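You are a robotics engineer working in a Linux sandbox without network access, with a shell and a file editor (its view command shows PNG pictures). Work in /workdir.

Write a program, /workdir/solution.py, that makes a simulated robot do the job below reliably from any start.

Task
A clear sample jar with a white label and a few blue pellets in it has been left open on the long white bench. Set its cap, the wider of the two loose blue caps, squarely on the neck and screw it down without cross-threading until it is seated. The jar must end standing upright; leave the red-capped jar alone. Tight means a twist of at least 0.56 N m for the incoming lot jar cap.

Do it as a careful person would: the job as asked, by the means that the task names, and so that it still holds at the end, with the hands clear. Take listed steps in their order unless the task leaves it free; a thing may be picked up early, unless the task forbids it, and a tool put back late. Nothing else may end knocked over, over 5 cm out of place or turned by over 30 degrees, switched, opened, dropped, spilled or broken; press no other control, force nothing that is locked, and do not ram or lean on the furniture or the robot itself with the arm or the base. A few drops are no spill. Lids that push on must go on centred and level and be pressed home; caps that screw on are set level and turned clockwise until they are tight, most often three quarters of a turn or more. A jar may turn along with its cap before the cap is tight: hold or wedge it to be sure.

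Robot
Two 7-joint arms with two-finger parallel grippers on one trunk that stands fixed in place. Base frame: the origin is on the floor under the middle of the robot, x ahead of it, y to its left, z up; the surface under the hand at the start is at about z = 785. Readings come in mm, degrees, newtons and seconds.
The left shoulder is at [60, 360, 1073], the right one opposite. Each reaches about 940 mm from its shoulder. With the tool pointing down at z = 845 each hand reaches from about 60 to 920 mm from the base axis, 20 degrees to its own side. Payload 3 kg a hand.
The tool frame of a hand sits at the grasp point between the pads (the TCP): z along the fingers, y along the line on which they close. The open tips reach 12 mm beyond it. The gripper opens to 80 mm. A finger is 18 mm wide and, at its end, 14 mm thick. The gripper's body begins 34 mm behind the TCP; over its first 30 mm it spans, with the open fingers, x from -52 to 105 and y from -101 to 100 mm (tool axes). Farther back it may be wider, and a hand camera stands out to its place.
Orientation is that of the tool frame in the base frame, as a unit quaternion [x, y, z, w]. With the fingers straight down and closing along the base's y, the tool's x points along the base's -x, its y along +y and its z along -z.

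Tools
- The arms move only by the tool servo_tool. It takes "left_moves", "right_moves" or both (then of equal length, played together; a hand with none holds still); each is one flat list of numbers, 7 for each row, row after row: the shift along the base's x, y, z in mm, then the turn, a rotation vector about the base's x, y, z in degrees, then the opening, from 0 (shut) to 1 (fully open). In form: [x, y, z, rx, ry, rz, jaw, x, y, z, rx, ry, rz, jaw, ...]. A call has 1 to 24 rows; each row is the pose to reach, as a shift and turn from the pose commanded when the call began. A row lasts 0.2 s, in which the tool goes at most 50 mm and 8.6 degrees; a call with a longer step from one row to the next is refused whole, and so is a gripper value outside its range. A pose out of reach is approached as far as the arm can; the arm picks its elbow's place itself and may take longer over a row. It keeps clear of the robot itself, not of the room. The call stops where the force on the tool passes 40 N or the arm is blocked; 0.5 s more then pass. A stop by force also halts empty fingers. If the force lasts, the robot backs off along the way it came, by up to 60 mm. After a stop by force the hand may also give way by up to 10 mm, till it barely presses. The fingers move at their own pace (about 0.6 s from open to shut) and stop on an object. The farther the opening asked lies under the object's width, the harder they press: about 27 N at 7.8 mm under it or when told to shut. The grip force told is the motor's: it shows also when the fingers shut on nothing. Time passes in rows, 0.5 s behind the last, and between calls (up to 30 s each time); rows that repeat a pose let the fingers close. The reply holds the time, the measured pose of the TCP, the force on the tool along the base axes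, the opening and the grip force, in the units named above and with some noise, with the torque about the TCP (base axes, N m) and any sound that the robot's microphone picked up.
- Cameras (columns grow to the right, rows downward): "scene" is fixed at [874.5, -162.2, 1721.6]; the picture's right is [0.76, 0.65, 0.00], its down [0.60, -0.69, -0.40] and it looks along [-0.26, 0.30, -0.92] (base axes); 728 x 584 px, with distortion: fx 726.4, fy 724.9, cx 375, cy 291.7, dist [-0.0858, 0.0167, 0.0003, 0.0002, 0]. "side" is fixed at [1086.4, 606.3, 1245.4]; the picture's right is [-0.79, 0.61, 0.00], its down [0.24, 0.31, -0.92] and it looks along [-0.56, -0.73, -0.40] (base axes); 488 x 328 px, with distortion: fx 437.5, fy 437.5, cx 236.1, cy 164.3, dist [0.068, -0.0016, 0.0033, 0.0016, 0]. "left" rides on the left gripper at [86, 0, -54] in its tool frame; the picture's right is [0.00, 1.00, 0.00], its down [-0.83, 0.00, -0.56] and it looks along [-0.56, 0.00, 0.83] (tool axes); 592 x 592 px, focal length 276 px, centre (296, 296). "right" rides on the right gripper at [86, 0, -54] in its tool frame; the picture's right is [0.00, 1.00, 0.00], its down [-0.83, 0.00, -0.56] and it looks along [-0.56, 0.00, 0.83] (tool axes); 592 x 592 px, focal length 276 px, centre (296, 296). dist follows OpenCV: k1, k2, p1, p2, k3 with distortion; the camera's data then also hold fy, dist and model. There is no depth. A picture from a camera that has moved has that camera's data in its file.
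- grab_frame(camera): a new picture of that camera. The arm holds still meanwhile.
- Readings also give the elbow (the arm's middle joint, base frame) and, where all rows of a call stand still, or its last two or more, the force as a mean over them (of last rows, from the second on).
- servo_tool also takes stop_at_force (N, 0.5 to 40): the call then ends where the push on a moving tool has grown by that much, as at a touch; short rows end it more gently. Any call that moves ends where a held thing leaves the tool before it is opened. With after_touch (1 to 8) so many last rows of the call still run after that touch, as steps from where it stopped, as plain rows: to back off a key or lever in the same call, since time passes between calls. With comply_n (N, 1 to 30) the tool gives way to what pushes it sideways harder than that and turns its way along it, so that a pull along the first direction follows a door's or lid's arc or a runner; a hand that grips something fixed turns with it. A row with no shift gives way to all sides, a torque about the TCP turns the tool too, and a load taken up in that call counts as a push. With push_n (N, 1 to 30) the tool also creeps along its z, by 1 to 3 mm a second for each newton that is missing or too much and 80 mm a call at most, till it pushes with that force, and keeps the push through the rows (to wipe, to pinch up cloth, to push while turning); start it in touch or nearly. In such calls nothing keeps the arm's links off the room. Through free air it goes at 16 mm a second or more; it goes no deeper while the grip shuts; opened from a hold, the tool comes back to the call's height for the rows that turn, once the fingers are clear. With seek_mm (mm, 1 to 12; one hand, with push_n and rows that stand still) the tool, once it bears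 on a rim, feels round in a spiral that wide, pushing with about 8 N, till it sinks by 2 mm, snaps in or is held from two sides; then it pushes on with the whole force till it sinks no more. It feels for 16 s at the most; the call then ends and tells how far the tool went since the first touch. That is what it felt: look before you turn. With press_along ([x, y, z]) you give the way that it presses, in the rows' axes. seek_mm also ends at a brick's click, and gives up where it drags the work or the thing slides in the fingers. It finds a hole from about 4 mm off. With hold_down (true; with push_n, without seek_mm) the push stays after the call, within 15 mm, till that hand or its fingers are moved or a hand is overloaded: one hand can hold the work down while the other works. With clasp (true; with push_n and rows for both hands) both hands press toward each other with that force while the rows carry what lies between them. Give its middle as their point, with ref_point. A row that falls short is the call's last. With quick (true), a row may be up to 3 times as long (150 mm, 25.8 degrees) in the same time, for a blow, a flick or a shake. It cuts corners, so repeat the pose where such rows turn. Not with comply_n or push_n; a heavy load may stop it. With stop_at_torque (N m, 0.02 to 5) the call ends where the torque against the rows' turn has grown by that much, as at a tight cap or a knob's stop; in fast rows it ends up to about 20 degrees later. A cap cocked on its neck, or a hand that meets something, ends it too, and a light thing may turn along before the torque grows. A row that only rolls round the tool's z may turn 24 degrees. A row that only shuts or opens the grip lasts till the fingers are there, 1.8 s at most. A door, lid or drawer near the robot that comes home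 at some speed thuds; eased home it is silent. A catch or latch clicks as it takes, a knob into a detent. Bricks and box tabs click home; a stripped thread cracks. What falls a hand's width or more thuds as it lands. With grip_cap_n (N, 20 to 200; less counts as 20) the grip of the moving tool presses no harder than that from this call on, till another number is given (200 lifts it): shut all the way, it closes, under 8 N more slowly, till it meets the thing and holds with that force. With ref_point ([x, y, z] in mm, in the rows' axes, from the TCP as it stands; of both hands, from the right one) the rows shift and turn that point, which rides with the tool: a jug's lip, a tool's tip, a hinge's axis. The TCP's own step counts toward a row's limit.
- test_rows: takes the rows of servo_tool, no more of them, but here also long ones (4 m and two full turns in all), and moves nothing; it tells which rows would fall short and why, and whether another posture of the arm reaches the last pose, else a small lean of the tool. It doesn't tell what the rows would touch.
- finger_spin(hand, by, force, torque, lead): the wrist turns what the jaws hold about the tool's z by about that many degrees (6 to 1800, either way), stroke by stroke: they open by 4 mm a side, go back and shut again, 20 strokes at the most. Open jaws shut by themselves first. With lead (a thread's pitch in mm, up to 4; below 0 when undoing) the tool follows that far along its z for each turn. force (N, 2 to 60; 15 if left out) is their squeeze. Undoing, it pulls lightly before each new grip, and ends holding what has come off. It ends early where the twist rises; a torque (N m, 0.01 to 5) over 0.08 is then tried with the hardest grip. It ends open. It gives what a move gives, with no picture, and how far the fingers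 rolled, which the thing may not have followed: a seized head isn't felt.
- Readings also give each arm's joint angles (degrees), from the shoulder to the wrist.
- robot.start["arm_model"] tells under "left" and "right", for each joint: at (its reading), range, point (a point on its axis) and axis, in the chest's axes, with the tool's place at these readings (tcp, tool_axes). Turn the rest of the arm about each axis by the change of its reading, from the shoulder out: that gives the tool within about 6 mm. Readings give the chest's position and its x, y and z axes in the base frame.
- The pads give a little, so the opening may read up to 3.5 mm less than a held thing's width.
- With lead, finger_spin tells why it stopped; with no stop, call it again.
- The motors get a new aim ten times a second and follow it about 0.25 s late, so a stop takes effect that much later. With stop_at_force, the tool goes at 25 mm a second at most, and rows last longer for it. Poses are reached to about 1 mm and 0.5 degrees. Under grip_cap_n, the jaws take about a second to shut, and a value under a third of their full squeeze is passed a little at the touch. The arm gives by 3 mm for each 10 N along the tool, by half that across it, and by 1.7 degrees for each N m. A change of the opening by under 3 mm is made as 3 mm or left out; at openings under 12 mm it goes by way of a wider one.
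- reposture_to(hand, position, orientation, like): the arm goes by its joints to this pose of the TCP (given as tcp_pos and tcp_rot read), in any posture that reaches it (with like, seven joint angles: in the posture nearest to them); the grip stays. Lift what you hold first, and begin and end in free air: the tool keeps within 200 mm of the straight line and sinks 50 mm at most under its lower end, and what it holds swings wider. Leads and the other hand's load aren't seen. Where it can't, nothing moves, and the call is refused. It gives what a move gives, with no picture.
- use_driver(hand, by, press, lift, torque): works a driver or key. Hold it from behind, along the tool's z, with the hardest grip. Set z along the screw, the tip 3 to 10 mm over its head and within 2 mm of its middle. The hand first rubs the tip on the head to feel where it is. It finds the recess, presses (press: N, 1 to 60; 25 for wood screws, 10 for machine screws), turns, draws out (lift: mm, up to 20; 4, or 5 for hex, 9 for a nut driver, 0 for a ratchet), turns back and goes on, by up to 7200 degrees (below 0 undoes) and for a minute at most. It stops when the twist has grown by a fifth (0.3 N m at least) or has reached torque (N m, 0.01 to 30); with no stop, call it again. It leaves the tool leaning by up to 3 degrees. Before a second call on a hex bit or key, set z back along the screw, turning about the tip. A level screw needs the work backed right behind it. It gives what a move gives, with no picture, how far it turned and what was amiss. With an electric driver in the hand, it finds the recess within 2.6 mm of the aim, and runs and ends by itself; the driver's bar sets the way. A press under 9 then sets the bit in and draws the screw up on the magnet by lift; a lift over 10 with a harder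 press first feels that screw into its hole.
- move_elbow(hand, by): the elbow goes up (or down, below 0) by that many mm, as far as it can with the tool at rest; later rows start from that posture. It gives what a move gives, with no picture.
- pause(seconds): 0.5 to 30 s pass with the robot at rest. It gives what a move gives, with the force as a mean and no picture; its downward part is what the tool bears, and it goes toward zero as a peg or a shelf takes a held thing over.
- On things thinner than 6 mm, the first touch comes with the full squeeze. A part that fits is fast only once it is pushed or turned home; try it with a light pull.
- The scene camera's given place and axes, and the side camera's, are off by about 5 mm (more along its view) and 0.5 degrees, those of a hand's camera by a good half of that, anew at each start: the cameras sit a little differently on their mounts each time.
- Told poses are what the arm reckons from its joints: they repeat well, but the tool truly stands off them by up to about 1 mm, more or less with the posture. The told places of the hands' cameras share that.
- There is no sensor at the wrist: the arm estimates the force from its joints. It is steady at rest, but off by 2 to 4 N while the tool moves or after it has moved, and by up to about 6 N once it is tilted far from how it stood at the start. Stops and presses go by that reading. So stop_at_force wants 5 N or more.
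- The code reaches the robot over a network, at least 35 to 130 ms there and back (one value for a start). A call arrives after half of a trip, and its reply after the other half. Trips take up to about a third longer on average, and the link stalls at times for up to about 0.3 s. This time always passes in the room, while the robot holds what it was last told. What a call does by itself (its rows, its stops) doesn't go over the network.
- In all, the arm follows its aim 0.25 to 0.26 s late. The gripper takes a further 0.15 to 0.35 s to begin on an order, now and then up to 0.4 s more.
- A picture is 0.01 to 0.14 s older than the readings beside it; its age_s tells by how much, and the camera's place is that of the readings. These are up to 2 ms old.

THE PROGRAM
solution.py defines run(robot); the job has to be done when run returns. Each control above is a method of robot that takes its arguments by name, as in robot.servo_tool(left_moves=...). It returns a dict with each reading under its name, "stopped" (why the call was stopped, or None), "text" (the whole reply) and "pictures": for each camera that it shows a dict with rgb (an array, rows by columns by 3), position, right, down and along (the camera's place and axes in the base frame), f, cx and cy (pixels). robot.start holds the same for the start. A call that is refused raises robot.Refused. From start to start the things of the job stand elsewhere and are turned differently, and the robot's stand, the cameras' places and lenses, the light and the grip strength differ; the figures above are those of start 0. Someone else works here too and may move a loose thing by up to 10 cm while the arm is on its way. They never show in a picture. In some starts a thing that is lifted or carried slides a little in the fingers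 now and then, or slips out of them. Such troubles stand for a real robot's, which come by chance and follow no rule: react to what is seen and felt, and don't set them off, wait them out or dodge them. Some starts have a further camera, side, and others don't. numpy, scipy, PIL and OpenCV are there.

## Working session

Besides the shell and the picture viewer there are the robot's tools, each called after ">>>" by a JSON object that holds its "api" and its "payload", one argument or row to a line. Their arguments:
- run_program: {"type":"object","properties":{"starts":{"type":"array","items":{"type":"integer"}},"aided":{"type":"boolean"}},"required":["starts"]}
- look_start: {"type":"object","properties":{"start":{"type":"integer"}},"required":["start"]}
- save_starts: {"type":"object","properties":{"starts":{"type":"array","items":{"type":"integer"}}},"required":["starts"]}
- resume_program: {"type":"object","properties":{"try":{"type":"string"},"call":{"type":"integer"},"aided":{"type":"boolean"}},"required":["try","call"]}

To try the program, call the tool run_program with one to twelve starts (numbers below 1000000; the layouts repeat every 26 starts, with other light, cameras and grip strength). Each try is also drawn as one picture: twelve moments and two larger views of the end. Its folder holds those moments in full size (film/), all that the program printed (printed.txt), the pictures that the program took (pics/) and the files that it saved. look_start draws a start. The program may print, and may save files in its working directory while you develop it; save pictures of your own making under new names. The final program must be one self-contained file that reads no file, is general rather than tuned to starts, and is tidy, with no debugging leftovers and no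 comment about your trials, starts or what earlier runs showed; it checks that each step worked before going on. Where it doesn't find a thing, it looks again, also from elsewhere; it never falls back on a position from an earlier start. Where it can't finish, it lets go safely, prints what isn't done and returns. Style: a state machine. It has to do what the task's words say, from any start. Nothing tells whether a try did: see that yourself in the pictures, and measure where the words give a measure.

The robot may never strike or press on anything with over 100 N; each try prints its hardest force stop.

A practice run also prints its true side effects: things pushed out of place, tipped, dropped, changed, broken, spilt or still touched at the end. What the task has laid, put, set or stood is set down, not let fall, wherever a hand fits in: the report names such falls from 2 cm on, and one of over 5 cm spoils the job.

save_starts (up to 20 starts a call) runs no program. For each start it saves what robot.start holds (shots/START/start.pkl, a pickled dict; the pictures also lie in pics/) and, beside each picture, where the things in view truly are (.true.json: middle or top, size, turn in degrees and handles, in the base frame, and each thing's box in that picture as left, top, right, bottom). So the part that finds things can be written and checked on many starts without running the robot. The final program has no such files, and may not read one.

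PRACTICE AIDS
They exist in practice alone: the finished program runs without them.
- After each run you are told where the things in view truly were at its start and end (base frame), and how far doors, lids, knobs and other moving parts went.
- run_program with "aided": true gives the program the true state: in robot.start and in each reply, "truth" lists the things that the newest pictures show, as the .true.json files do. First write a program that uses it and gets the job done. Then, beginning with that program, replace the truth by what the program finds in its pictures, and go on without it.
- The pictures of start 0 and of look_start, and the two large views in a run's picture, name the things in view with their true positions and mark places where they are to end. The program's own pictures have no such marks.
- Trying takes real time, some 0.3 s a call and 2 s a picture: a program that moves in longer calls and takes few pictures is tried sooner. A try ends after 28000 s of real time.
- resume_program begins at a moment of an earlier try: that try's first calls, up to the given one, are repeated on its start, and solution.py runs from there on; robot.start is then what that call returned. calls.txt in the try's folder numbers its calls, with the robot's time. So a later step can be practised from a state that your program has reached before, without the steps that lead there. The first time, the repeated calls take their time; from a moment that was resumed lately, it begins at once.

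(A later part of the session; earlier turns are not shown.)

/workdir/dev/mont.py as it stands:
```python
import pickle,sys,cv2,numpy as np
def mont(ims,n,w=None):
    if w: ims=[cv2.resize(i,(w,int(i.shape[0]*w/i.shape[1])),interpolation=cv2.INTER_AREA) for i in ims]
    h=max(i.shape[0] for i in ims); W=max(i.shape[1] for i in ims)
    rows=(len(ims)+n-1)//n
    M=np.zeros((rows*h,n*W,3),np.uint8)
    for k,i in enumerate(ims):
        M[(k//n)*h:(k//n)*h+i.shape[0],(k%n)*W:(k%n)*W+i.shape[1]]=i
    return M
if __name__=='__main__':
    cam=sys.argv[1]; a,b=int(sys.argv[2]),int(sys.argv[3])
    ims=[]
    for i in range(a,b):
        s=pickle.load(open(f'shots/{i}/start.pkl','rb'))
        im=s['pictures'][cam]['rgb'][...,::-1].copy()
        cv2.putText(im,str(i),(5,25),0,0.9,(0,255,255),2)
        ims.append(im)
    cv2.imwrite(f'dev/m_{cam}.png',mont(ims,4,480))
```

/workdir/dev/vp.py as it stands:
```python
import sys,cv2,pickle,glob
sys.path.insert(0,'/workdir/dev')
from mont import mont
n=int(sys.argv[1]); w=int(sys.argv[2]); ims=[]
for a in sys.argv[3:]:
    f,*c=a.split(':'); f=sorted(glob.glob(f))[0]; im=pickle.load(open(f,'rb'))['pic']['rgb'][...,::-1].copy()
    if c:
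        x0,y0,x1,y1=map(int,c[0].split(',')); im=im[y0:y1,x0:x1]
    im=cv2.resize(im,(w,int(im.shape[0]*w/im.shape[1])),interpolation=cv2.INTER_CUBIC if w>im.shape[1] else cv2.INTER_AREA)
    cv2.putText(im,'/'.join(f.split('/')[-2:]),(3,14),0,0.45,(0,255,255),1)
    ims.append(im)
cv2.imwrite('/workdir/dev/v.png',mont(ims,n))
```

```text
truly, at the end (base frame, mm): incoming lot jar middle [841.0, 126.0, 827.0], turned 89.0 degrees; incoming lot jar cap middle [780.0, -100.0, 792.0], turned -90.0 degrees; gloss meter button middle [980.0, -120.0, 859.0], slid to -0.0 (shut 0.0, open 4.0); gloss meter middle [980.0, -120.0, 820.0], turned -90.0 degrees; colour meter power switch middle [1005.0, -233.0, 829.0], turned to -0.0 degrees (shut 0.0, open 24.0); test block middle [1025.0, 200.0, 791.0], turned 60.0 degrees; test block middle [1025.0, 140.0, 791.0], turned 78.0 degrees; sample cup middle [1070.0, -10.0, 821.0], turned -90.0 degrees; test bar middle [950.0, 506.0, 831.0], turned -90.0 degrees; white reference tile middle [1080.0, -120.0, 789.0], turned -90.0 degrees; test block middle [1025.0, 80.0, 791.0], turned 96.0 degrees; test bar middle [950.0, 540.0, 831.0], turned -90.0 degrees; plain bar rack middle [950.0, 540.0, 800.0], turned -90.0 degrees; test plaque middle [1110.0, 180.0, 787.0], turned -75.0 degrees; retain jar cap middle [895.0, -435.0, 856.0], turned -90.0 degrees; retain jar middle [895.0, -435.0, 822.0], turned -90.0 degrees
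truly, parts that move: gloss meter button slides from 0 (shut) to 4 (open) mm: -0 at the start, -0 to -0 on the way, -0 at the end; colour meter power switch turns from 0 (shut) to 24 (open) degrees: -0 at the start, -0 to -0 on the way, -0 at the end; hardness tester knob slides from 0 (shut) to 28 (open) mm: -0 at the start, -0 to -0 on the way, -0 at the end; gauge top drawer slides from 0 (shut) to 410 (open) mm: 0 at the start, 0 to 0 on the way, 0 at the end
scene      t0 [ 625.7 -217.1 1059.5] 0 0 gap 80.1 0.2 cap ([780.0, -100.0, 792.0], -90.0, 0) jar ([841.0, 126.0, 827.0], 89.0, 0)
jarhigh    t4 [814.1 182.7 951.7] 116 -75 gap 80.1 0.0 cap ([780.0, -100.0, 792.0], -90.0, 0) jar ([841.0, 126.0, 827.0], 89.0, 0)
    95 every row is in reach
    105 every row is in reach
    115 every row is in reach
    125 every row is in reach
    135 every row is in reach
    145 every row is in reach
jarpre     t6 [809.4 191.2 854.8] 116 -75 gap 80.1 0.0 cap ([780.0, -100.0, 792.0], -90.0, 0) jar ([841.0, 126.0, 827.0], 89.0, 0)
witness    t8 [776.8 260.4 874.8] 116 -75 gap 80.1 0.0 cap ([780.0, -100.0, 792.0], -90.0, 0) jar ([841.0, 126.0, 827.0], 89.0, 0)
caphigh    t10 [ 779.6 -100.3  925.8] 40 15 gap 80.1 0.1 cap ([780.0, -100.0, 792.0], -90.0, 0) jar ([841.0, 126.0, 827.0], 89.0, 0)
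caplow     t12 [780.3 -99.1 839.7] 40 15 gap 80.1 0.2 cap ([780.0, -100.0, 792.0], -90.0, 0) jar ([841.0, 126.0, 827.0], 89.0, 0)
witness2   t12 [776.7 260.  874.9] 116 -75 gap 80.1 0.0 cap ([780.0, -100.0, 792.0], -90.0, 0) jar ([841.0, 126.0, 827.0], 89.0, 0)

start 12: the program ran to its end; ended at 12 s after 18 calls; force stops 0; side effects: none; picture: runs/013_start12/film.png
truly, at the start (base frame, mm): incoming lot jar middle [876.0, 61.0, 827.0], turned -30.0 degrees; incoming lot jar cap middle [780.0, -150.0, 792.0], turned -90.0 degrees
truly, at the end (base frame, mm): incoming lot jar middle [876.0, 61.0, 827.0], turned -30.0 degrees; incoming lot jar cap middle [780.0, -150.0, 792.0], turned -90.0 degrees; gauge top drawer middle [807.0, -80.0, 666.0], slid to 0.0 (shut 0.0, open 410.0); gloss meter button middle [980.0, -170.0, 859.0], slid to -0.0 (shut 0.0, open 4.0); gloss meter middle [980.0, -170.0, 820.0], turned -90.0 degrees; colour meter power switch middle [1005.0, -283.0, 829.0], turned to -0.0 degrees (shut 0.0, open 24.0); test block middle [1025.0, 150.0, 791.0], turned 60.0 degrees; test block middle [1025.0, 90.0, 791.0], turned 78.0 degrees; test block middle [1025.0, 30.0, 791.0], turned 96.0 degrees; sample cup middle [1070.0, -60.0, 821.0], turned -90.0 degrees; white reference tile middle [1080.0, -170.0, 789.0], turned -90.0 degrees; gauge third drawer middle [805.0, -80.0, 522.0], slid to 0.0 (shut 0.0, open 410.0); hardness tester power switch middle [1080.0, 259.0, 974.0], turned to -0.0 degrees (shut 0.0, open 24.0); test bar middle [950.0, 456.0, 831.0], turned -90.0 degrees; test plaque middle [1110.0, 130.0, 787.0], turned -75.0 degrees; retain jar cap middle [895.0, -485.0, 856.0], turned -90.0 degrees
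truly, parts that move: hardness tester power switch turns from 0 (shut) to 24 (open) degrees: -0 at the start, -0 to -0 on the way, -0 at the end; gloss meter button slides from 0 (shut) to 4 (open) mm: -0 at the start, -0 to -0 on the way, -0 at the end; hardness tester knob slides from 0 (shut) to 28 (open) mm: -0 at the start, -0 to -0 on the way, -0 at the end; gauge top drawer slides from 0 (shut) to 410 (open) mm: 0 at the start, 0 to 0 on the way, 0 at the end; colour meter power switch turns from 0 (shut) to 24 (open) degrees: -0 at the start, -0 to -0 on the way, -0 at the end; gauge third drawer slides from 0 (shut) to 410 (open) mm: 0 at the start, 0 to 0 on the way, 0 at the end
scene      t0 [ 566.7 -191.8 1063.9] 0 0 gap 80.1 0.1 cap ([780.0, -150.0, 792.0], -90.0, 0) jar ([876.0, 61.0, 827.0], -30.0, 0)
jarhigh    t4 [835.  108.2 951.3] 132 -75 gap 80.1 0.1 cap ([780.0, -150.0, 792.0], -90.0, 0) jar ([876.0, 61.0, 827.0], -30.0, 0)
    95 left hand would fall short: row 1 (row 1: the arm is stretched; short by 15.0 mm and 4.0 degrees; no clear posture reaches the last pose from here)
    105 every row is in reach
    115 every row is in reach
    125 every row is in reach
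    135 every row is in reach
    145 every row is in reach
jarpre     t7 [827.  115.5 854.9] 132 -75 gap 80.1 0.1 cap ([780.0, -150.0, 792.0], -90.0, 0) jar ([876.0, 61.0, 827.0], -30.0, 0)
witness    t8 [776.6 171.7 874.6] 132 -75 gap 80.1 0.0 cap ([780.0, -150.0, 792.0], -90.0, 0) jar ([876.0, 61.0, 827.0], -30.0, 0)
caphigh    t10 [ 780.  -149.9  926. ] 40 -0 gap 80.1 0.0 cap ([780.0, -150.0, 792.0], -90.0, 0) jar ([876.0, 61.0, 827.0], -30.0, 0)
caplow     t11 [ 780.2 -149.5  840. ] 40 0 gap 80.1 0.0 cap ([780.0, -150.0, 792.0], -90.0, 0) jar ([876.0, 61.0, 827.0], -30.0, 0)
witness2   t11 [776.4 172.4 875.2] 132 -75 gap 80.1 0.1 cap ([780.0, -150.0, 792.0], -90.0, 0) jar ([876.0, 61.0, 827.0], -30.0, 0)

start 15: the program ran to its end; ended at 12 s after 18 calls; force stops 0; side effects: none; picture: runs/013_start15/film.png
truly, at the start (base frame, mm): incoming lot jar middle [819.0, 32.0, 827.0], turned 77.0 degrees; incoming lot jar cap middle [780.0, -150.0, 792.0], turned -90.0 degrees
truly, at the end (base frame, mm): incoming lot jar middle [819.0, 32.0, 827.0], turned 77.0 degrees; incoming lot jar cap middle [780.0, -150.0, 792.0], turned -90.0 degrees; gauge top drawer middle [807.0, -80.0, 666.0], slid to 0.0 (shut 0.0, open 410.0); gloss meter middle [980.0, -170.0, 820.0], turned -90.0 degrees; gloss meter button middle [980.0, -170.0, 859.0], slid to -0.0 (shut 0.0, open 4.0); colour meter power switch middle [1005.0, -283.0, 829.0], turned to -0.0 degrees (shut 0.0, open 24.0); test block middle [1025.0, 150.0, 791.0], turned 60.0 degrees; test block middle [1025.0, 90.0, 791.0], turned 78.0 degrees; sample cup middle [1070.0, -60.0, 821.0], turned -90.0 degrees; white reference tile middle [1080.0, -170.0, 789.0], turned -90.0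 degrees; test block middle [1025.0, 30.0, 791.0], turned 96.0 degrees; gauge third drawer middle [805.0, -80.0, 522.0], slid to 0.0 (shut 0.0, open 410.0); retain jar cap middle [895.0, -485.0, 856.0], turned -90.0 degrees; retain jar middle [895.0, -485.0, 822.0], turned -90.0 degrees; colour meter start button middle [1006.0, -426.0, 830.0], slid to -0.0 (shut 0.0, open 4.0); test bar middle [950.0, 456.0, 831.0], turned -90.0 degrees
truly, parts that move: gauge top drawer slides from 0 (shut) to 410 (open) mm: 0 at the start, 0 to 0 on the way, 0 at the end; gloss meter button slides from 0 (shut) to 4 (open) mm: -0 at the start, -0 to -0 on the way, -0 at the end; hardness tester power switch turns from 0 (shut) to 24 (open) degrees: -0 at the start, -0 to -0 on the way, -0 at the end; hardness tester knob slides from 0 (shut) to 28 (open) mm: -0 at the start, -0 to -0 on the way, -0 at the end; gauge third drawer slides from 0 (shut) to 410 (open) mm: 0 at the start, 0 to 0 on the way, 0 at the end; colour meter power switch turns from 0 (shut) to 24 (open) degrees: -0 at the start, -0 to -0 on the way, -0 at the end; colour meter start button slides from 0 (shut) to 4 (open) mm: -0 at the start, -0 to -0 on the way, -0 at the end
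scene      t0 [ 498.9 -270.1 1116. ] 0 0 gap 80.1 0.2 cap ([780.0, -150.0, 792.0], -90.0, 0) jar ([819.0, 32.0, 827.0], 77.0, 0)
jarhigh    t4 [789.   86.8 951.6] 119 -75 gap 80.1 0.0 cap ([780.0, -150.0, 792.0], -90.0, 0) jar ([819.0, 32.0, 827.0], 77.0, 0)
    95 every row is in reach
    105 every row is in reach
    115 every row is in reach
    125 every row is in reach
    135 every row is in reach
    145 every row is in reach
jarpre     t6 [783.8  95.6 855. ] 119 -75 gap 80.1 0.0 cap ([780.0, -150.0, 792.0], -90.0, 0) jar ([819.0, 32.0, 827.0], 77.0, 0)
witness    t8 [746.2 162.4 874.8] 119 -75 gap 80.1 0.1 cap ([780.0, -150.0, 792.0], -90.0, 0) jar ([819.0, 32.0, 827.0], 77.0, 0)
caphigh    t10 [ 780.  -150.4  925.1] 40 -0 gap 80.1 0.0 cap ([780.0, -150.0, 792.0], -90.0, 0) jar ([819.0, 32.0, 827.0], 77.0, 0)
caplow     t12 [ 779.6 -149.3  840.5] 40 0 gap 80.1 0.0 cap ([780.0, -150.0, 792.0], -90.0, 0) jar ([819.0, 32.0, 827.0], 77.0, 0)
witness2   t12 [745.4 162.8 875.1] 119 -75 gap 80.1 0.1 cap ([780.0, -150.0, 792.0], -90.0, 0) jar ([819.0, 32.0, 827.0], 77.0, 0)

start 20: the program ran to its end; ended at 11 s after 18 calls; force stops 0; side effects: none; picture: runs/013_start20/film.png
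truly, at the start (base frame, mm): incoming lot jar middle [832.0, -60.0, 827.0], turned 84.0 degrees; incoming lot jar cap middle [780.0, -150.0, 792.0], turned -90.0 degrees
truly, at the end (base frame, mm): incoming lot jar middle [832.0, -60.0, 827.0], turned 84.0 degrees; incoming lot jar cap middle [780.0, -150.0, 792.0], turned -90.0 degrees; gloss meter button middle [980.0, -170.0, 859.0], slid to -0.0 (shut 0.0, open 4.0); gloss meter middle [980.0, -170.0, 820.0], turned -90.0 degrees; colour meter power switch middle [1005.0, -283.0, 829.0], turned to -0.0 degrees (shut 0.0, open 24.0); sample cup middle [1070.0, -60.0, 821.0], turned -90.0 degrees; white reference tile middle [1080.0, -170.0, 789.0], turned -90.0 degrees; test block middle [1025.0, 30.0, 791.0], turned 96.0 degrees; test block middle [1025.0, 90.0, 791.0], turned 78.0 degrees; test block middle [1025.0, 150.0, 791.0], turned 60.0 degrees; retain jar cap middle [895.0, -485.0, 856.0], turned -90.0 degrees; retain jar middle [895.0, -485.0, 822.0], turned -90.0 degrees; colour meter middle [1110.0, -370.0, 843.0], turned -90.0 degrees; test plaque middle [1110.0, 50.0, 787.0], turned -75.0 degrees; lab spatula middle [1200.0, -60.0, 791.0], turned -2.0 degrees; test plaque middle [1110.0, 130.0, 787.0], turned -75.0 degrees
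truly, parts that move: gloss meter button slides from 0 (shut) to 4 (open) mm: -0 at the start, -0 to -0 on the way, -0 at the end; gauge top drawer slides from 0 (shut) to 410 (open) mm: 0 at the start, 0 to 0 on the way, 0 at the end; colour meter power switch turns from 0 (shut) to 24 (open) degrees: -0 at the start, -0 to -0 on the way, -0 at the end; hardness tester power switch turns from 0 (shut) to 24 (open) degrees: -0 at the start, -0 to -0 on the way, -0 at the end; gauge third drawer slides from 0 (shut) to 410 (open) mm: 0 at the start, 0 to 0 on the way, 0 at the end; colour meter start button slides from 0 (shut) to 4 (open) mm: -0 at the start, -0 to -0 on the way, -0 at the end
scene      t0 [ 528.2 -292.1 1093.2] 0 0 gap 80.0 0.1 cap ([780.0, -150.0, 792.0], -90.0, 0) jar ([832.0, -60.0, 827.0], 84.0, 0)
jarhigh    t4 [788.3 -14.2 951.7] 135 -75 gap 80.0 0.0 cap ([780.0, -150.0, 792.0], -90.0, 0) jar ([832.0, -60.0, 827.0], 84.0, 0)
    95 left hand would fall short: row 1 (row 1: the arm is stretched; short by 7.0 mm and 2.0 degrees; no clear posture reaches the last pose from here)
    105 every row is in reach
    115 every row is in reach
    125 every row is in reach
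    135 every row is in reach
    145 every row is in reach
jarpre     t6 [781.   -9.4 855. ] 135 -75 gap 80.0 0.1 cap ([780.0, -150.0, 792.0], -90.0, 0) jar ([832.0, -60.0, 827.0], 84.0, 0)
witness    t7 [726.5  46.2 874.8] 135 -75 gap 80.0 0.2 cap ([780.0, -150.0, 792.0], -90.0, 0) jar ([832.0, -60.0, 827.0], 84.0, 0)
caphigh    t10 [ 779.4 -149.6  925. ] 60 15 gap 80.0 0.0 cap ([780.0, -150.0, 792.0], -90.0, 0) jar ([832.0, -60.0, 827.0], 84.0, 0)
caplow     t11 [ 780.5 -149.9  840.4] 60 15 gap 80.0 0.2 cap ([780.0, -150.0, 792.0], -90.0, 0) jar ([832.0, -60.0, 827.0], 84.0, 0)
witness2   t11 [726.4  46.4 874.5] 135 -75 gap 80.0 0.0 cap ([780.0, -150.0, 792.0], -90.0, 0) jar ([832.0, -60.0, 827.0], 84.0, 0)

start 22: the program ran to its end; ended at 12 s after 18 calls; force stops 0; side effects: none; picture: runs/013_start22/film.png
truly, at the start (base frame, mm): incoming lot jar middle [920.0, 107.0, 827.0], turned -50.0 degrees; incoming lot jar cap middle [830.0, -100.0, 792.0], turned -90.0 degrees
truly, at the end (base frame, mm): incoming lot jar middle [920.0, 107.0, 827.0], turned -50.0 degrees; incoming lot jar cap middle [830.0, -100.0, 792.0], turned -90.0 degrees; gloss meter button middle [1030.0, -120.0, 859.0], slid to -0.0 (shut 0.0, open 4.0); gloss meter middle [1030.0, -120.0, 820.0], turned -90.0 degrees; colour meter power switch middle [1055.0, -233.0, 829.0], turned to -0.0 degrees (shut 0.0, open 24.0); test block middle [1075.0, 200.0, 791.0], turned 60.0 degrees; test block middle [1075.0, 140.0, 791.0], turned 78.0 degrees; sample cup middle [1120.0, -10.0, 821.0], turned -90.0 degrees; white reference tile middle [1130.0, -120.0, 789.0], turned -90.0 degrees; test block middle [1075.0, 80.0, 791.0], turned 96.0 degrees;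 test bar middle [1000.0, 506.0, 831.0], turned -90.0 degrees; retain jar cap middle [945.0, -435.0, 856.0], turned -90.0 degrees; retain jar middle [945.0, -435.0, 822.0], turned -90.0 degrees; colour meter start button middle [1056.0, -376.0, 830.0], slid to -0.0 (shut 0.0, open 4.0); test plaque middle [1160.0, 180.0, 787.0], turned -75.0 degrees; test plaque middle [1160.0, 100.0, 787.0], turned -75.0 degrees
truly, parts that move: hardness tester power switch turns from 0 (shut) to 24 (open) degrees: -0 at the start, -0 to -0 on the way, -0 at the end; gloss meter button slides from 0 (shut) to 4 (open) mm: -0 at the start, -0 to -0 on the way, -0 at the end; gauge top drawer slides from 0 (shut) to 410 (open) mm: 0 at the start, 0 to 0 on the way, 0 at the end; hardness tester knob slides from 0 (shut) to 28 (open) mm: -0 at the start, -0 to -0 on the way, -0 at the end; gauge third drawer slides from 0 (shut) to 410 (open) mm: 0 at the start, 0 to 0 on the way, 0 at the end; colour meter power switch turns from 0 (shut) to 24 (open) degrees: -0 at the start, -0 to -0 on the way, -0 at the end; colour meter start button slides from 0 (shut) to 4 (open) mm: -0 at the start, -0 to -0 on the way, -0 at the end
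scene      t0 [ 574.3 -196.3 1119.5] 0 0 gap 79.9 0.0 cap ([830.0, -100.0, 792.0], -90.0, 0) jar ([920.0, 107.0, 827.0], -50.0, 0)
jarhigh    t4 [875.5 151.9 952.2] 135 -75 gap 79.9 0.0 cap ([830.0, -100.0, 792.0], -90.0, 0) jar ([920.0, 107.0, 827.0], -50.0, 0)
    95 left hand would fall short: row 1 (row 1: the arm is stretched; short by 43.0 mm and 13.0 degrees; no clear posture reaches the last pose from here)
    105 left hand would fall short: row 1 (row 1: the arm is stretched; short by 27.0 mm and 6.0 degrees; no clear posture reaches the last pose from here)
    115 left hand would fall short: row 1 (row 1: the arm is stretched; short by 8.0 mm and 1.0 degrees; no clear posture reaches the last pose from here)
    125 every row is in reach
    135 every row is in reach
    145 every row is in reach
jarpre     t6 [868.9 157.6 853.4] 135 -75 gap 79.9 0.0 cap ([830.0, -100.0, 792.0], -90.0, 0) jar ([920.0, 107.0, 827.0], -50.0, 0)
witness    t8 [813.5 212.8 875.9] 135 -75 gap 79.9 0.1 cap ([830.0, -100.0, 792.0], -90.0, 0) jar ([920.0, 107.0, 827.0], -50.0, 0)
caphigh    t10 [ 829.2 -100.5  924.4] 40 15 gap 79.9 0.0 cap ([830.0, -100.0, 792.0], -90.0, 0) jar ([920.0, 107.0, 827.0], -50.0, 0)
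caplow     t12 [830.2 -99.7 841.1] 40 15 gap 79.9 0.2 cap ([830.0, -100.0, 792.0], -90.0, 0) jar ([920.0, 107.0, 827.0], -50.0, 0)
witness2   t12 [813.4 213.3 875.9] 135 -75 gap 79.9 0.1 cap ([830.0, -100.0, 792.0], -90.0, 0) jar ([920.0, 107.0, 827.0], -50.0, 0)

start 27: the program ran to its end; ended at 11 s after 18 calls; force stops 0; side effects: none; picture: runs/013_start27/film.png
truly, at the start (base frame, mm): incoming lot jar middle [902.0, 94.0, 827.0], turned -41.0 degrees; incoming lot jar cap middle [830.0, -100.0, 792.0], turned -90.0 degrees
truly, at the end (base frame, mm): incoming lot jar middle [902.0, 94.0, 827.0], turned -41.0 degrees; incoming lot jar cap middle [830.0, -100.0, 792.0], turned -90.0 degrees; gloss meter middle [1030.0, -120.0, 820.0], turned -90.0 degrees; gloss meter button middle [1030.0, -120.0, 859.0], slid to -0.0 (shut 0.0, open 4.0); colour meter power switch middle [1055.0, -233.0, 829.0], turned to -0.0 degrees (shut 0.0, open 24.0); test block middle [1075.0, 200.0, 791.0], turned 60.0 degrees; test block middle [1075.0, 140.0, 791.0], turned 78.0 degrees; sample cup middle [1120.0, -10.0, 821.0], turned -90.0 degrees; white reference tile middle [1130.0, -120.0, 789.0], turned -90.0 degrees; test block middle [1075.0, 80.0, 791.0], turned 96.0 degrees; retain jar middle [945.0, -435.0, 822.0], turned -90.0 degrees; colour meter start button middle [1056.0, -376.0, 830.0], slid to -0.0 (shut 0.0, open 4.0); hardness tester power switch middle [1130.0, 309.0, 974.0], turned to -0.0 degrees (shut 0.0, open 24.0); test bar middle [1000.0, 506.0, 831.0], turned -90.0 degrees; test plaque middle [1160.0, 180.0, 787.0], turned -75.0 degrees; test plaque middle [1160.0, 100.0, 787.0], turned -75.0 degrees
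truly, parts that move: hardness tester power switch turns from 0 (shut) to 24 (open) degrees: -0 at the start, -0 to -0 on the way, -0 at the end; gloss meter button slides from 0 (shut) to 4 (open) mm: -0 at the start, -0 to -0 on the way, -0 at the end; gauge top drawer slides from 0 (shut) to 410 (open) mm: 0 at the start, 0 to 0 on the way, 0 at the end; hardness tester knob slides from 0 (shut) to 28 (open) mm: -0 at the start, -0 to -0 on the way, -0 at the end; gauge third drawer slides from 0 (shut) to 410 (open) mm: 0 at the start, 0 to 0 on the way, 0 at the end; colour meter power switch turns from 0 (shut) to 24 (open) degrees: -0 at the start, -0 to -0 on the way, -0 at the end; colour meter start button slides from 0 (shut) to 4 (open) mm: -0 at the start, -0 to -0 on the way, -0 at the end
scene      t0 [ 578.3 -239.8 1054.4] 0 0 gap 80.1 0.1 cap ([830.0, -100.0, 792.0], -90.0, 0) jar ([902.0, 94.0, 827.0], -41.0, 0)
jarhigh    t4 [857.9 138.8 951.9] 135 -75 gap 80.1 0.0 cap ([830.0, -100.0, 792.0], -90.0, 0) jar ([902.0, 94.0, 827.0], -41.0, 0)
    95 left hand would fall short: row 1 (row 1: the arm is stretched; short by 29.0 mm and 9.0 degrees; no clear posture reaches the last pose from here)
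    105 left hand would fall short: row 1 (row 1: the arm is stretched; short by 11.0 mm and 2.0 degrees; no clear posture reaches the last pose from here)
    115 every row is in reach
    125 every row is in reach
    135 every row is in reach
    145 every row is in reach
jarpre     t6 [850.4 144.7 854.5] 135 -75 gap 80.1 0.0 cap ([830.0, -100.0, 792.0], -90.0, 0) jar ([902.0, 94.0, 827.0], -41.0, 0)
witness    t7 [795.7 200.  874.3] 135 -75 gap 80.1 0.0 cap ([830.0, -100.0, 792.0], -90.0, 0) jar ([902.0, 94.0, 827.0], -41.0, 0)
caphigh    t10 [829.4 -99.9 926.6] 40 15 gap 80.1 0.0 cap ([830.0, -100.0, 792.0], -90.0, 0) jar ([902.0, 94.0, 827.0], -41.0, 0)
caplow     t11 [830.3 -99.9 839. ] 40 15 gap 80.1 0.1 cap ([830.0, -100.0, 792.0], -90.0, 0) jar ([902.0, 94.0, 827.0], -41.0, 0)
witness2   t11 [795.8 200.2 874.8] 135 -75 gap 80.1 0.1 cap ([830.0, -100.0, 792.0], -90.0, 0) jar ([902.0, 94.0, 827.0], -41.0, 0)

start 29: the program ran to its end; ended at 11 s after 18 calls; force stops 0; side effects: none; picture: runs/013_start29/film.png
truly, at the start (base frame, mm): incoming lot jar middle [747.0, 135.0, 827.0], turned -47.0 degrees; incoming lot jar cap middle [730.0, -100.0, 792.0], turned -90.0 degrees; retain jar cap middle [845.0, -435.0, 856.0], turned -90.0 degrees; retain jar middle [845.0, -435.0, 822.0], turned -90.0 degrees; gloss meter button middle [930.0, -120.0, 859.0], slid to -0.0 (shut 0.0, open 4.0); colour meter power switch middle [955.0, -233.0, 829.0], turned to -0.0 degrees (shut 0.0, open 24.0); gloss meter middle [930.0, -120.0, 820.0], turned -90.0 degrees; colour meter start button middle [956.0, -376.0, 830.0], slid to -0.0 (shut 0.0, open 4.0); colour meter calibrate button middle [1000.0, -405.0, 899.0], slid to -0.0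 (shut 0.0, open 4.0); moulded cap middle [880.0, -500.0, 794.0], turned -90.0 degrees
truly, at the end (base frame, mm): incoming lot jar middle [747.0, 135.0, 827.0], turned -47.0 degrees; incoming lot jar cap middle [730.0, -100.0, 792.0], turned -90.0 degrees; gloss meter middle [930.0, -120.0, 820.0], turned -90.0 degrees; gloss meter button middle [930.0, -120.0, 859.0], slid to -0.0 (shut 0.0, open 4.0); colour meter power switch middle [955.0, -233.0, 829.0], turned to -0.0 degrees (shut 0.0, open 24.0); test block middle [975.0, 200.0, 791.0], turned 60.0 degrees; sample cup middle [1020.0, -10.0, 821.0], turned -90.0 degrees; white reference tile middle [1030.0, -120.0, 789.0], turned -90.0 degrees; test block middle [975.0, 80.0, 791.0], turned 96.0 degrees; test block middle [975.0, 140.0, 791.0], turned 78.0 degrees; retain jar cap middle [845.0, -435.0, 856.0], turned -90.0 degrees; retain jar middle [845.0, -435.0, 822.0], turned -90.0 degrees; colour meter start button middle [956.0, -376.0, 830.0], slid to -0.0 (shut 0.0, open 4.0); test plaque middle [1060.0, 180.0, 787.0], turned -75.0 degrees; hardness tester middle [1083.0, 355.0, 935.0], turned -90.0 degrees; colour meter middle [1060.0, -320.0, 843.0], turned -90.0 degrees
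truly, parts that move: gloss meter button slides from 0 (shut) to 4 (open) mm: -0 at the start, -0 to -0 on the way, -0 at the end; colour meter power switch turns from 0 (shut) to 24 (open) degrees: -0 at the start, -0 to -0 on the way, -0 at the end; colour meter start button slides from 0 (shut) to 4 (open) mm: -0 at the start, -0 to -0 on the way, -0 at the end; colour meter calibrate button slides from 0 (shut) to 4 (open) mm: -0 at the start, -0 to -0 on the way, -0 at the end; hardness tester power switch turns from 0 (shut) to 24 (open) degrees: -0 at the start, -0 to -0 on the way, -0 at the end; hardness tester knob slides from 0 (shut) to 28 (open) mm: -0 at the start, -0 to -0 on the way, -0 at the end; gauge top drawer slides from 0 (shut) to 410 (open) mm: 0 at the start, 0 to 0 on the way, 0 at the end
scene      t0 [ 638.9 -252.5 1053.9] 0 0 gap 79.9 0.1 cap ([730.0, -100.0, 792.0], -90.0, 0) jar ([747.0, 135.0, 827.0], -47.0, 0)
jarhigh    t4 [730.9 196.5 951.4] 105 -75 gap 79.9 0.1 cap ([730.0, -100.0, 792.0], -90.0, 0) jar ([747.0, 135.0, 827.0], -47.0, 0)
    95 every row is in reach
    105 every row is in reach
    115 every row is in reach
    125 every row is in reach
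    135 every row is in reach
    145 every row is in reach
jarpre     t6 [728.5 204.  854.6] 105 -75 gap 79.9 0.1 cap ([730.0, -100.0, 792.0], -90.0, 0) jar ([747.0, 135.0, 827.0], -47.0, 0)
witness    t7 [707.9 280.3 874.6] 105 -75 gap 79.9 0.1 cap ([730.0, -100.0, 792.0], -90.0, 0) jar ([747.0, 135.0, 827.0], -47.0, 0)
caphigh    t9 [729.8 -99.9 925.4] 40 -0 gap 79.9 0.1 cap ([730.0, -100.0, 792.0], -90.0, 0) jar ([747.0, 135.0, 827.0], -47.0, 0)
caplow     t10 [730.2 -99.3 839.5] 40 0 gap 79.9 0.1 cap ([730.0, -100.0, 792.0], -90.0, 0) jar ([747.0, 135.0, 827.0], -47.0, 0)
witness2   t10 [707.7 279.6 874.6] 105 -75 gap 79.9 0.0 cap ([730.0, -100.0, 792.0], -90.0, 0) jar ([747.0, 135.0, 827.0], -47.0, 0)

start 34: the program ran to its end; ended at 12 s after 18 calls; force stops 0; side effects: none; picture: runs/013_start34/film.png
truly, at the start (base frame, mm): incoming lot jar middle [781.0, 4.0, 827.0], turned -122.0 degrees; incoming lot jar cap middle [730.0, -150.0, 792.0], turned -90.0 degrees
truly, at the end (base frame, mm): incoming lot jar middle [781.0, 4.0, 827.0], turned -122.0 degrees; incoming lot jar cap middle [730.0, -150.0, 792.0], turned -90.0 degrees; gloss meter button middle [930.0, -170.0, 859.0], slid to -0.0 (shut 0.0, open 4.0); gloss meter middle [930.0, -170.0, 820.0], turned -90.0 degrees; colour meter power switch middle [955.0, -283.0, 829.0], turned to -0.0 degrees (shut 0.0, open 24.0); test block middle [975.0, 150.0, 791.0], turned 60.0 degrees; test block middle [975.0, 90.0, 791.0], turned 78.0 degrees; test block middle [975.0, 30.0, 791.0], turned 96.0 degrees; sample cup middle [1020.0, -60.0, 821.0], turned -90.0 degrees; white reference tile middle [1030.0, -170.0, 789.0], turned -90.0 degrees; test plaque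 middle [1060.0, 130.0, 787.0], turned -75.0 degrees; retain jar cap middle [845.0, -485.0, 856.0], turned -90.0 degrees; retain jar middle [845.0, -485.0, 822.0], turned -90.0 degrees; colour meter start button middle [956.0, -426.0, 830.0], slid to -0.0 (shut 0.0, open 4.0); test plaque middle [1060.0, 50.0, 787.0], turned -75.0 degrees; test bar middle [900.0, 456.0, 831.0], turned -90.0 degrees
truly, parts that move: gloss meter button slides from 0 (shut) to 4 (open) mm: -0 at the start, -0 to -0 on the way, -0 at the end; gauge top drawer slides from 0 (shut) to 410 (open) mm: 0 at the start, 0 to 0 on the way, 0 at the end; hardness tester power switch turns from 0 (shut) to 24 (open) degrees: -0 at the start, -0 to -0 on the way, -0 at the end; hardness tester knob slides from 0 (shut) to 28 (open) mm: -0 at the start, -0 to -0 on the way, -0 at the end; colour meter power switch turns from 0 (shut) to 24 (open) degrees: -0 at the start, -0 to -0 on the way, -0 at the end; gauge third drawer slides from 0 (shut) to 410 (open) mm: 0 at the start, 0 to 0 on the way, 0 at the end; colour meter start button slides from 0 (shut) to 4 (open) mm: -0 at the start, -0 to -0 on the way, -0 at the end
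scene      t0 [ 472.5 -210.8 1086.2] 0 0 gap 80.0 0.2 cap ([730.0, -150.0, 792.0], -90.0, 0) jar ([781.0, 4.0, 827.0], -122.0, 0)
jarhigh    t4 [757.2  62.2 952.5] 112 -75 gap 80.0 0.0 cap ([730.0, -150.0, 792.0], -90.0, 0) jar ([781.0, 4.0, 827.0], -122.0, 0)
    95 every row is in reach
    105 every row is in reach
    115 every row is in reach
    125 every row is in reach
    135 every row is in reach
    145 every row is in reach
jarpre     t6 [753.1  71.5 853. ] 112 -75 gap 80.0 0.0 cap ([730.0, -150.0, 792.0], -90.0, 0) jar ([781.0, 4.0, 827.0], -122.0, 0)
witness    t8 [724.7 142.6 875. ] 112 -75 gap 80.0 0.0 cap ([730.0, -150.0, 792.0], -90.0, 0) jar ([781.0, 4.0, 827.0], -122.0, 0)
caphigh    t10 [ 730.3 -150.2  925.7] 72 0 gap 80.0 0.1 cap ([730.0, -150.0, 792.0], -90.0, 0) jar ([781.0, 4.0, 827.0], -122.0, 0)
caplow     t12 [ 729.8 -148.9  840.4] 72 0 gap 80.0 0.0 cap ([730.0, -150.0, 792.0], -90.0, 0) jar ([781.0, 4.0, 827.0], -122.0, 0)
witness2   t12 [724.6 142.3 875.7] 112 -75 gap 80.0 0.0 cap ([730.0, -150.0, 792.0], -90.0, 0) jar ([781.0, 4.0, 827.0], -122.0, 0)

start 36: the program ran to its end; ended at 10 s after 18 calls; force stops 0; side effects: none; picture: runs/013_start36/film.png
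truly, at the start (base frame, mm): incoming lot jar middle [851.0, 21.0, 827.0], turned -94.0 degrees; incoming lot jar cap middle [780.0, -150.0, 792.0], turned -90.0 degrees
truly, at the end (base frame, mm): incoming lot jar middle [851.0, 21.0, 827.0], turned -94.0 degrees; incoming lot jar cap middle [780.0, -150.0, 792.0], turned -90.0 degrees; gauge top drawer middle [807.0, -80.0, 666.0], slid to 0.0 (shut 0.0, open 410.0); gloss meter middle [980.0, -170.0, 820.0], turned -90.0 degrees; gloss meter button middle [980.0, -170.0, 859.0], slid to -0.0 (shut 0.0, open 4.0); colour meter power switch middle [1005.0, -283.0, 829.0], turned to -0.0 degrees (shut 0.0, open 24.0); test block middle [1025.0, 150.0, 791.0], turned 60.0 degrees; test block middle [1025.0, 90.0, 791.0], turned 78.0 degrees; test block middle [1025.0, 30.0, 791.0], turned 96.0 degrees; sample cup middle [1070.0, -60.0, 821.0], turned -90.0 degrees; white reference tile middle [1080.0, -170.0, 789.0], turned -90.0 degrees; gauge third drawer middle [805.0, -80.0, 522.0], slid to 0.0 (shut 0.0, open 410.0); retain jar cap middle [895.0, -485.0, 856.0], turned -90.0 degrees; retain jar middle [895.0, -485.0, 822.0], turned -90.0 degrees; colour meter start button middle [1006.0, -426.0, 830.0], slid to -0.0 (shut 0.0, open 4.0); hardness tester power switch middle [1080.0, 259.0, 974.0], turned to -0.0 degrees (shut 0.0, open 24.0)
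truly, parts that move: gloss meter button slides from 0 (shut) to 4 (open) mm: -0 at the start, -0 to -0 on the way, -0 at the end; gauge top drawer slides from 0 (shut) to 410 (open) mm: 0 at the start, 0 to 0 on the way, 0 at the end; hardness tester power switch turns from 0 (shut) to 24 (open) degrees: -0 at the start, -0 to -0 on the way, -0 at the end; hardness tester knob slides from 0 (shut) to 28 (open) mm: -0 at the start, -0 to -0 on the way, -0 at the end; gauge third drawer slides from 0 (shut) to 410 (open) mm: 0 at the start, 0 to 0 on the way, 0 at the end; colour meter power switch turns from 0 (shut) to 24 (open) degrees: -0 at the start, -0 to -0 on the way, -0 at the end; colour meter start button slides from 0 (shut) to 4 (open) mm: -0 at the start, -0 to -0 on the way, -0 at the end
scene      t0 [ 561.3 -218.4 1059.7] 0 0 gap 79.9 0.1 cap ([780.0, -150.0, 792.0], -90.0, 0) jar ([851.0, 21.0, 827.0], -94.0, 0)
jarhigh    t5 [811.3  69.9 951.8] 129 -75 gap 79.9 0.1 cap ([780.0, -150.0, 792.0], -90.0, 0) jar ([851.0, 21.0, 827.0], -94.0, 0)
    95 left hand would fall short: row 1 (row 1: the arm is stretched; short by 3.0 mm and 1.0 degrees; no clear posture reaches the last pose from here)
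    105 every row is in reach
    115 every row is in reach
    125 every row is in reach
    135 every row is in reach
    145 every row is in reach
jarpre     t6 [805.3  77.9 855. ] 129 -75 gap 79.9 0.1 cap ([780.0, -150.0, 792.0], -90.0, 0) jar ([851.0, 21.0, 827.0], -94.0, 0)
witness    t7 [756.  135.9 874.3] 129 -75 gap 79.9 0.1 cap ([780.0, -150.0, 792.0], -90.0, 0) jar ([851.0, 21.0, 827.0], -94.0, 0)
caphigh    t9 [ 780.  -150.6  925.6] 40 -0 gap 79.9 0.0 cap ([780.0, -150.0, 792.0], -90.0, 0) jar ([851.0, 21.0, 827.0], -94.0, 0)
caplow     t10 [ 779.5 -149.6  839.9] 40 0 gap 79.9 0.1 cap ([780.0, -150.0, 792.0], -90.0, 0) jar ([851.0, 21.0, 827.0], -94.0, 0)
witness2   t10 [756.  136.5 874.7] 129 -75 gap 79.9 0.1 cap ([780.0, -150.0, 792.0], -90.0, 0) jar ([851.0, 21.0, 827.0], -94.0, 0)
```

```bash
cd /workdir; python dev/vp.py 6 290 $(for s in 1 4 7 9 12 15 20 22 27 29 34 36; do echo "runs/013_start$s/v*jarhigh*:196,250,396,490"; done) $(for s in 1 4 7 9 12 15 20 22 27 29 34 36; do echo "runs/013_start$s/v*jarpre*:186,190,406,410"; done)
```

```text
(no output)
```

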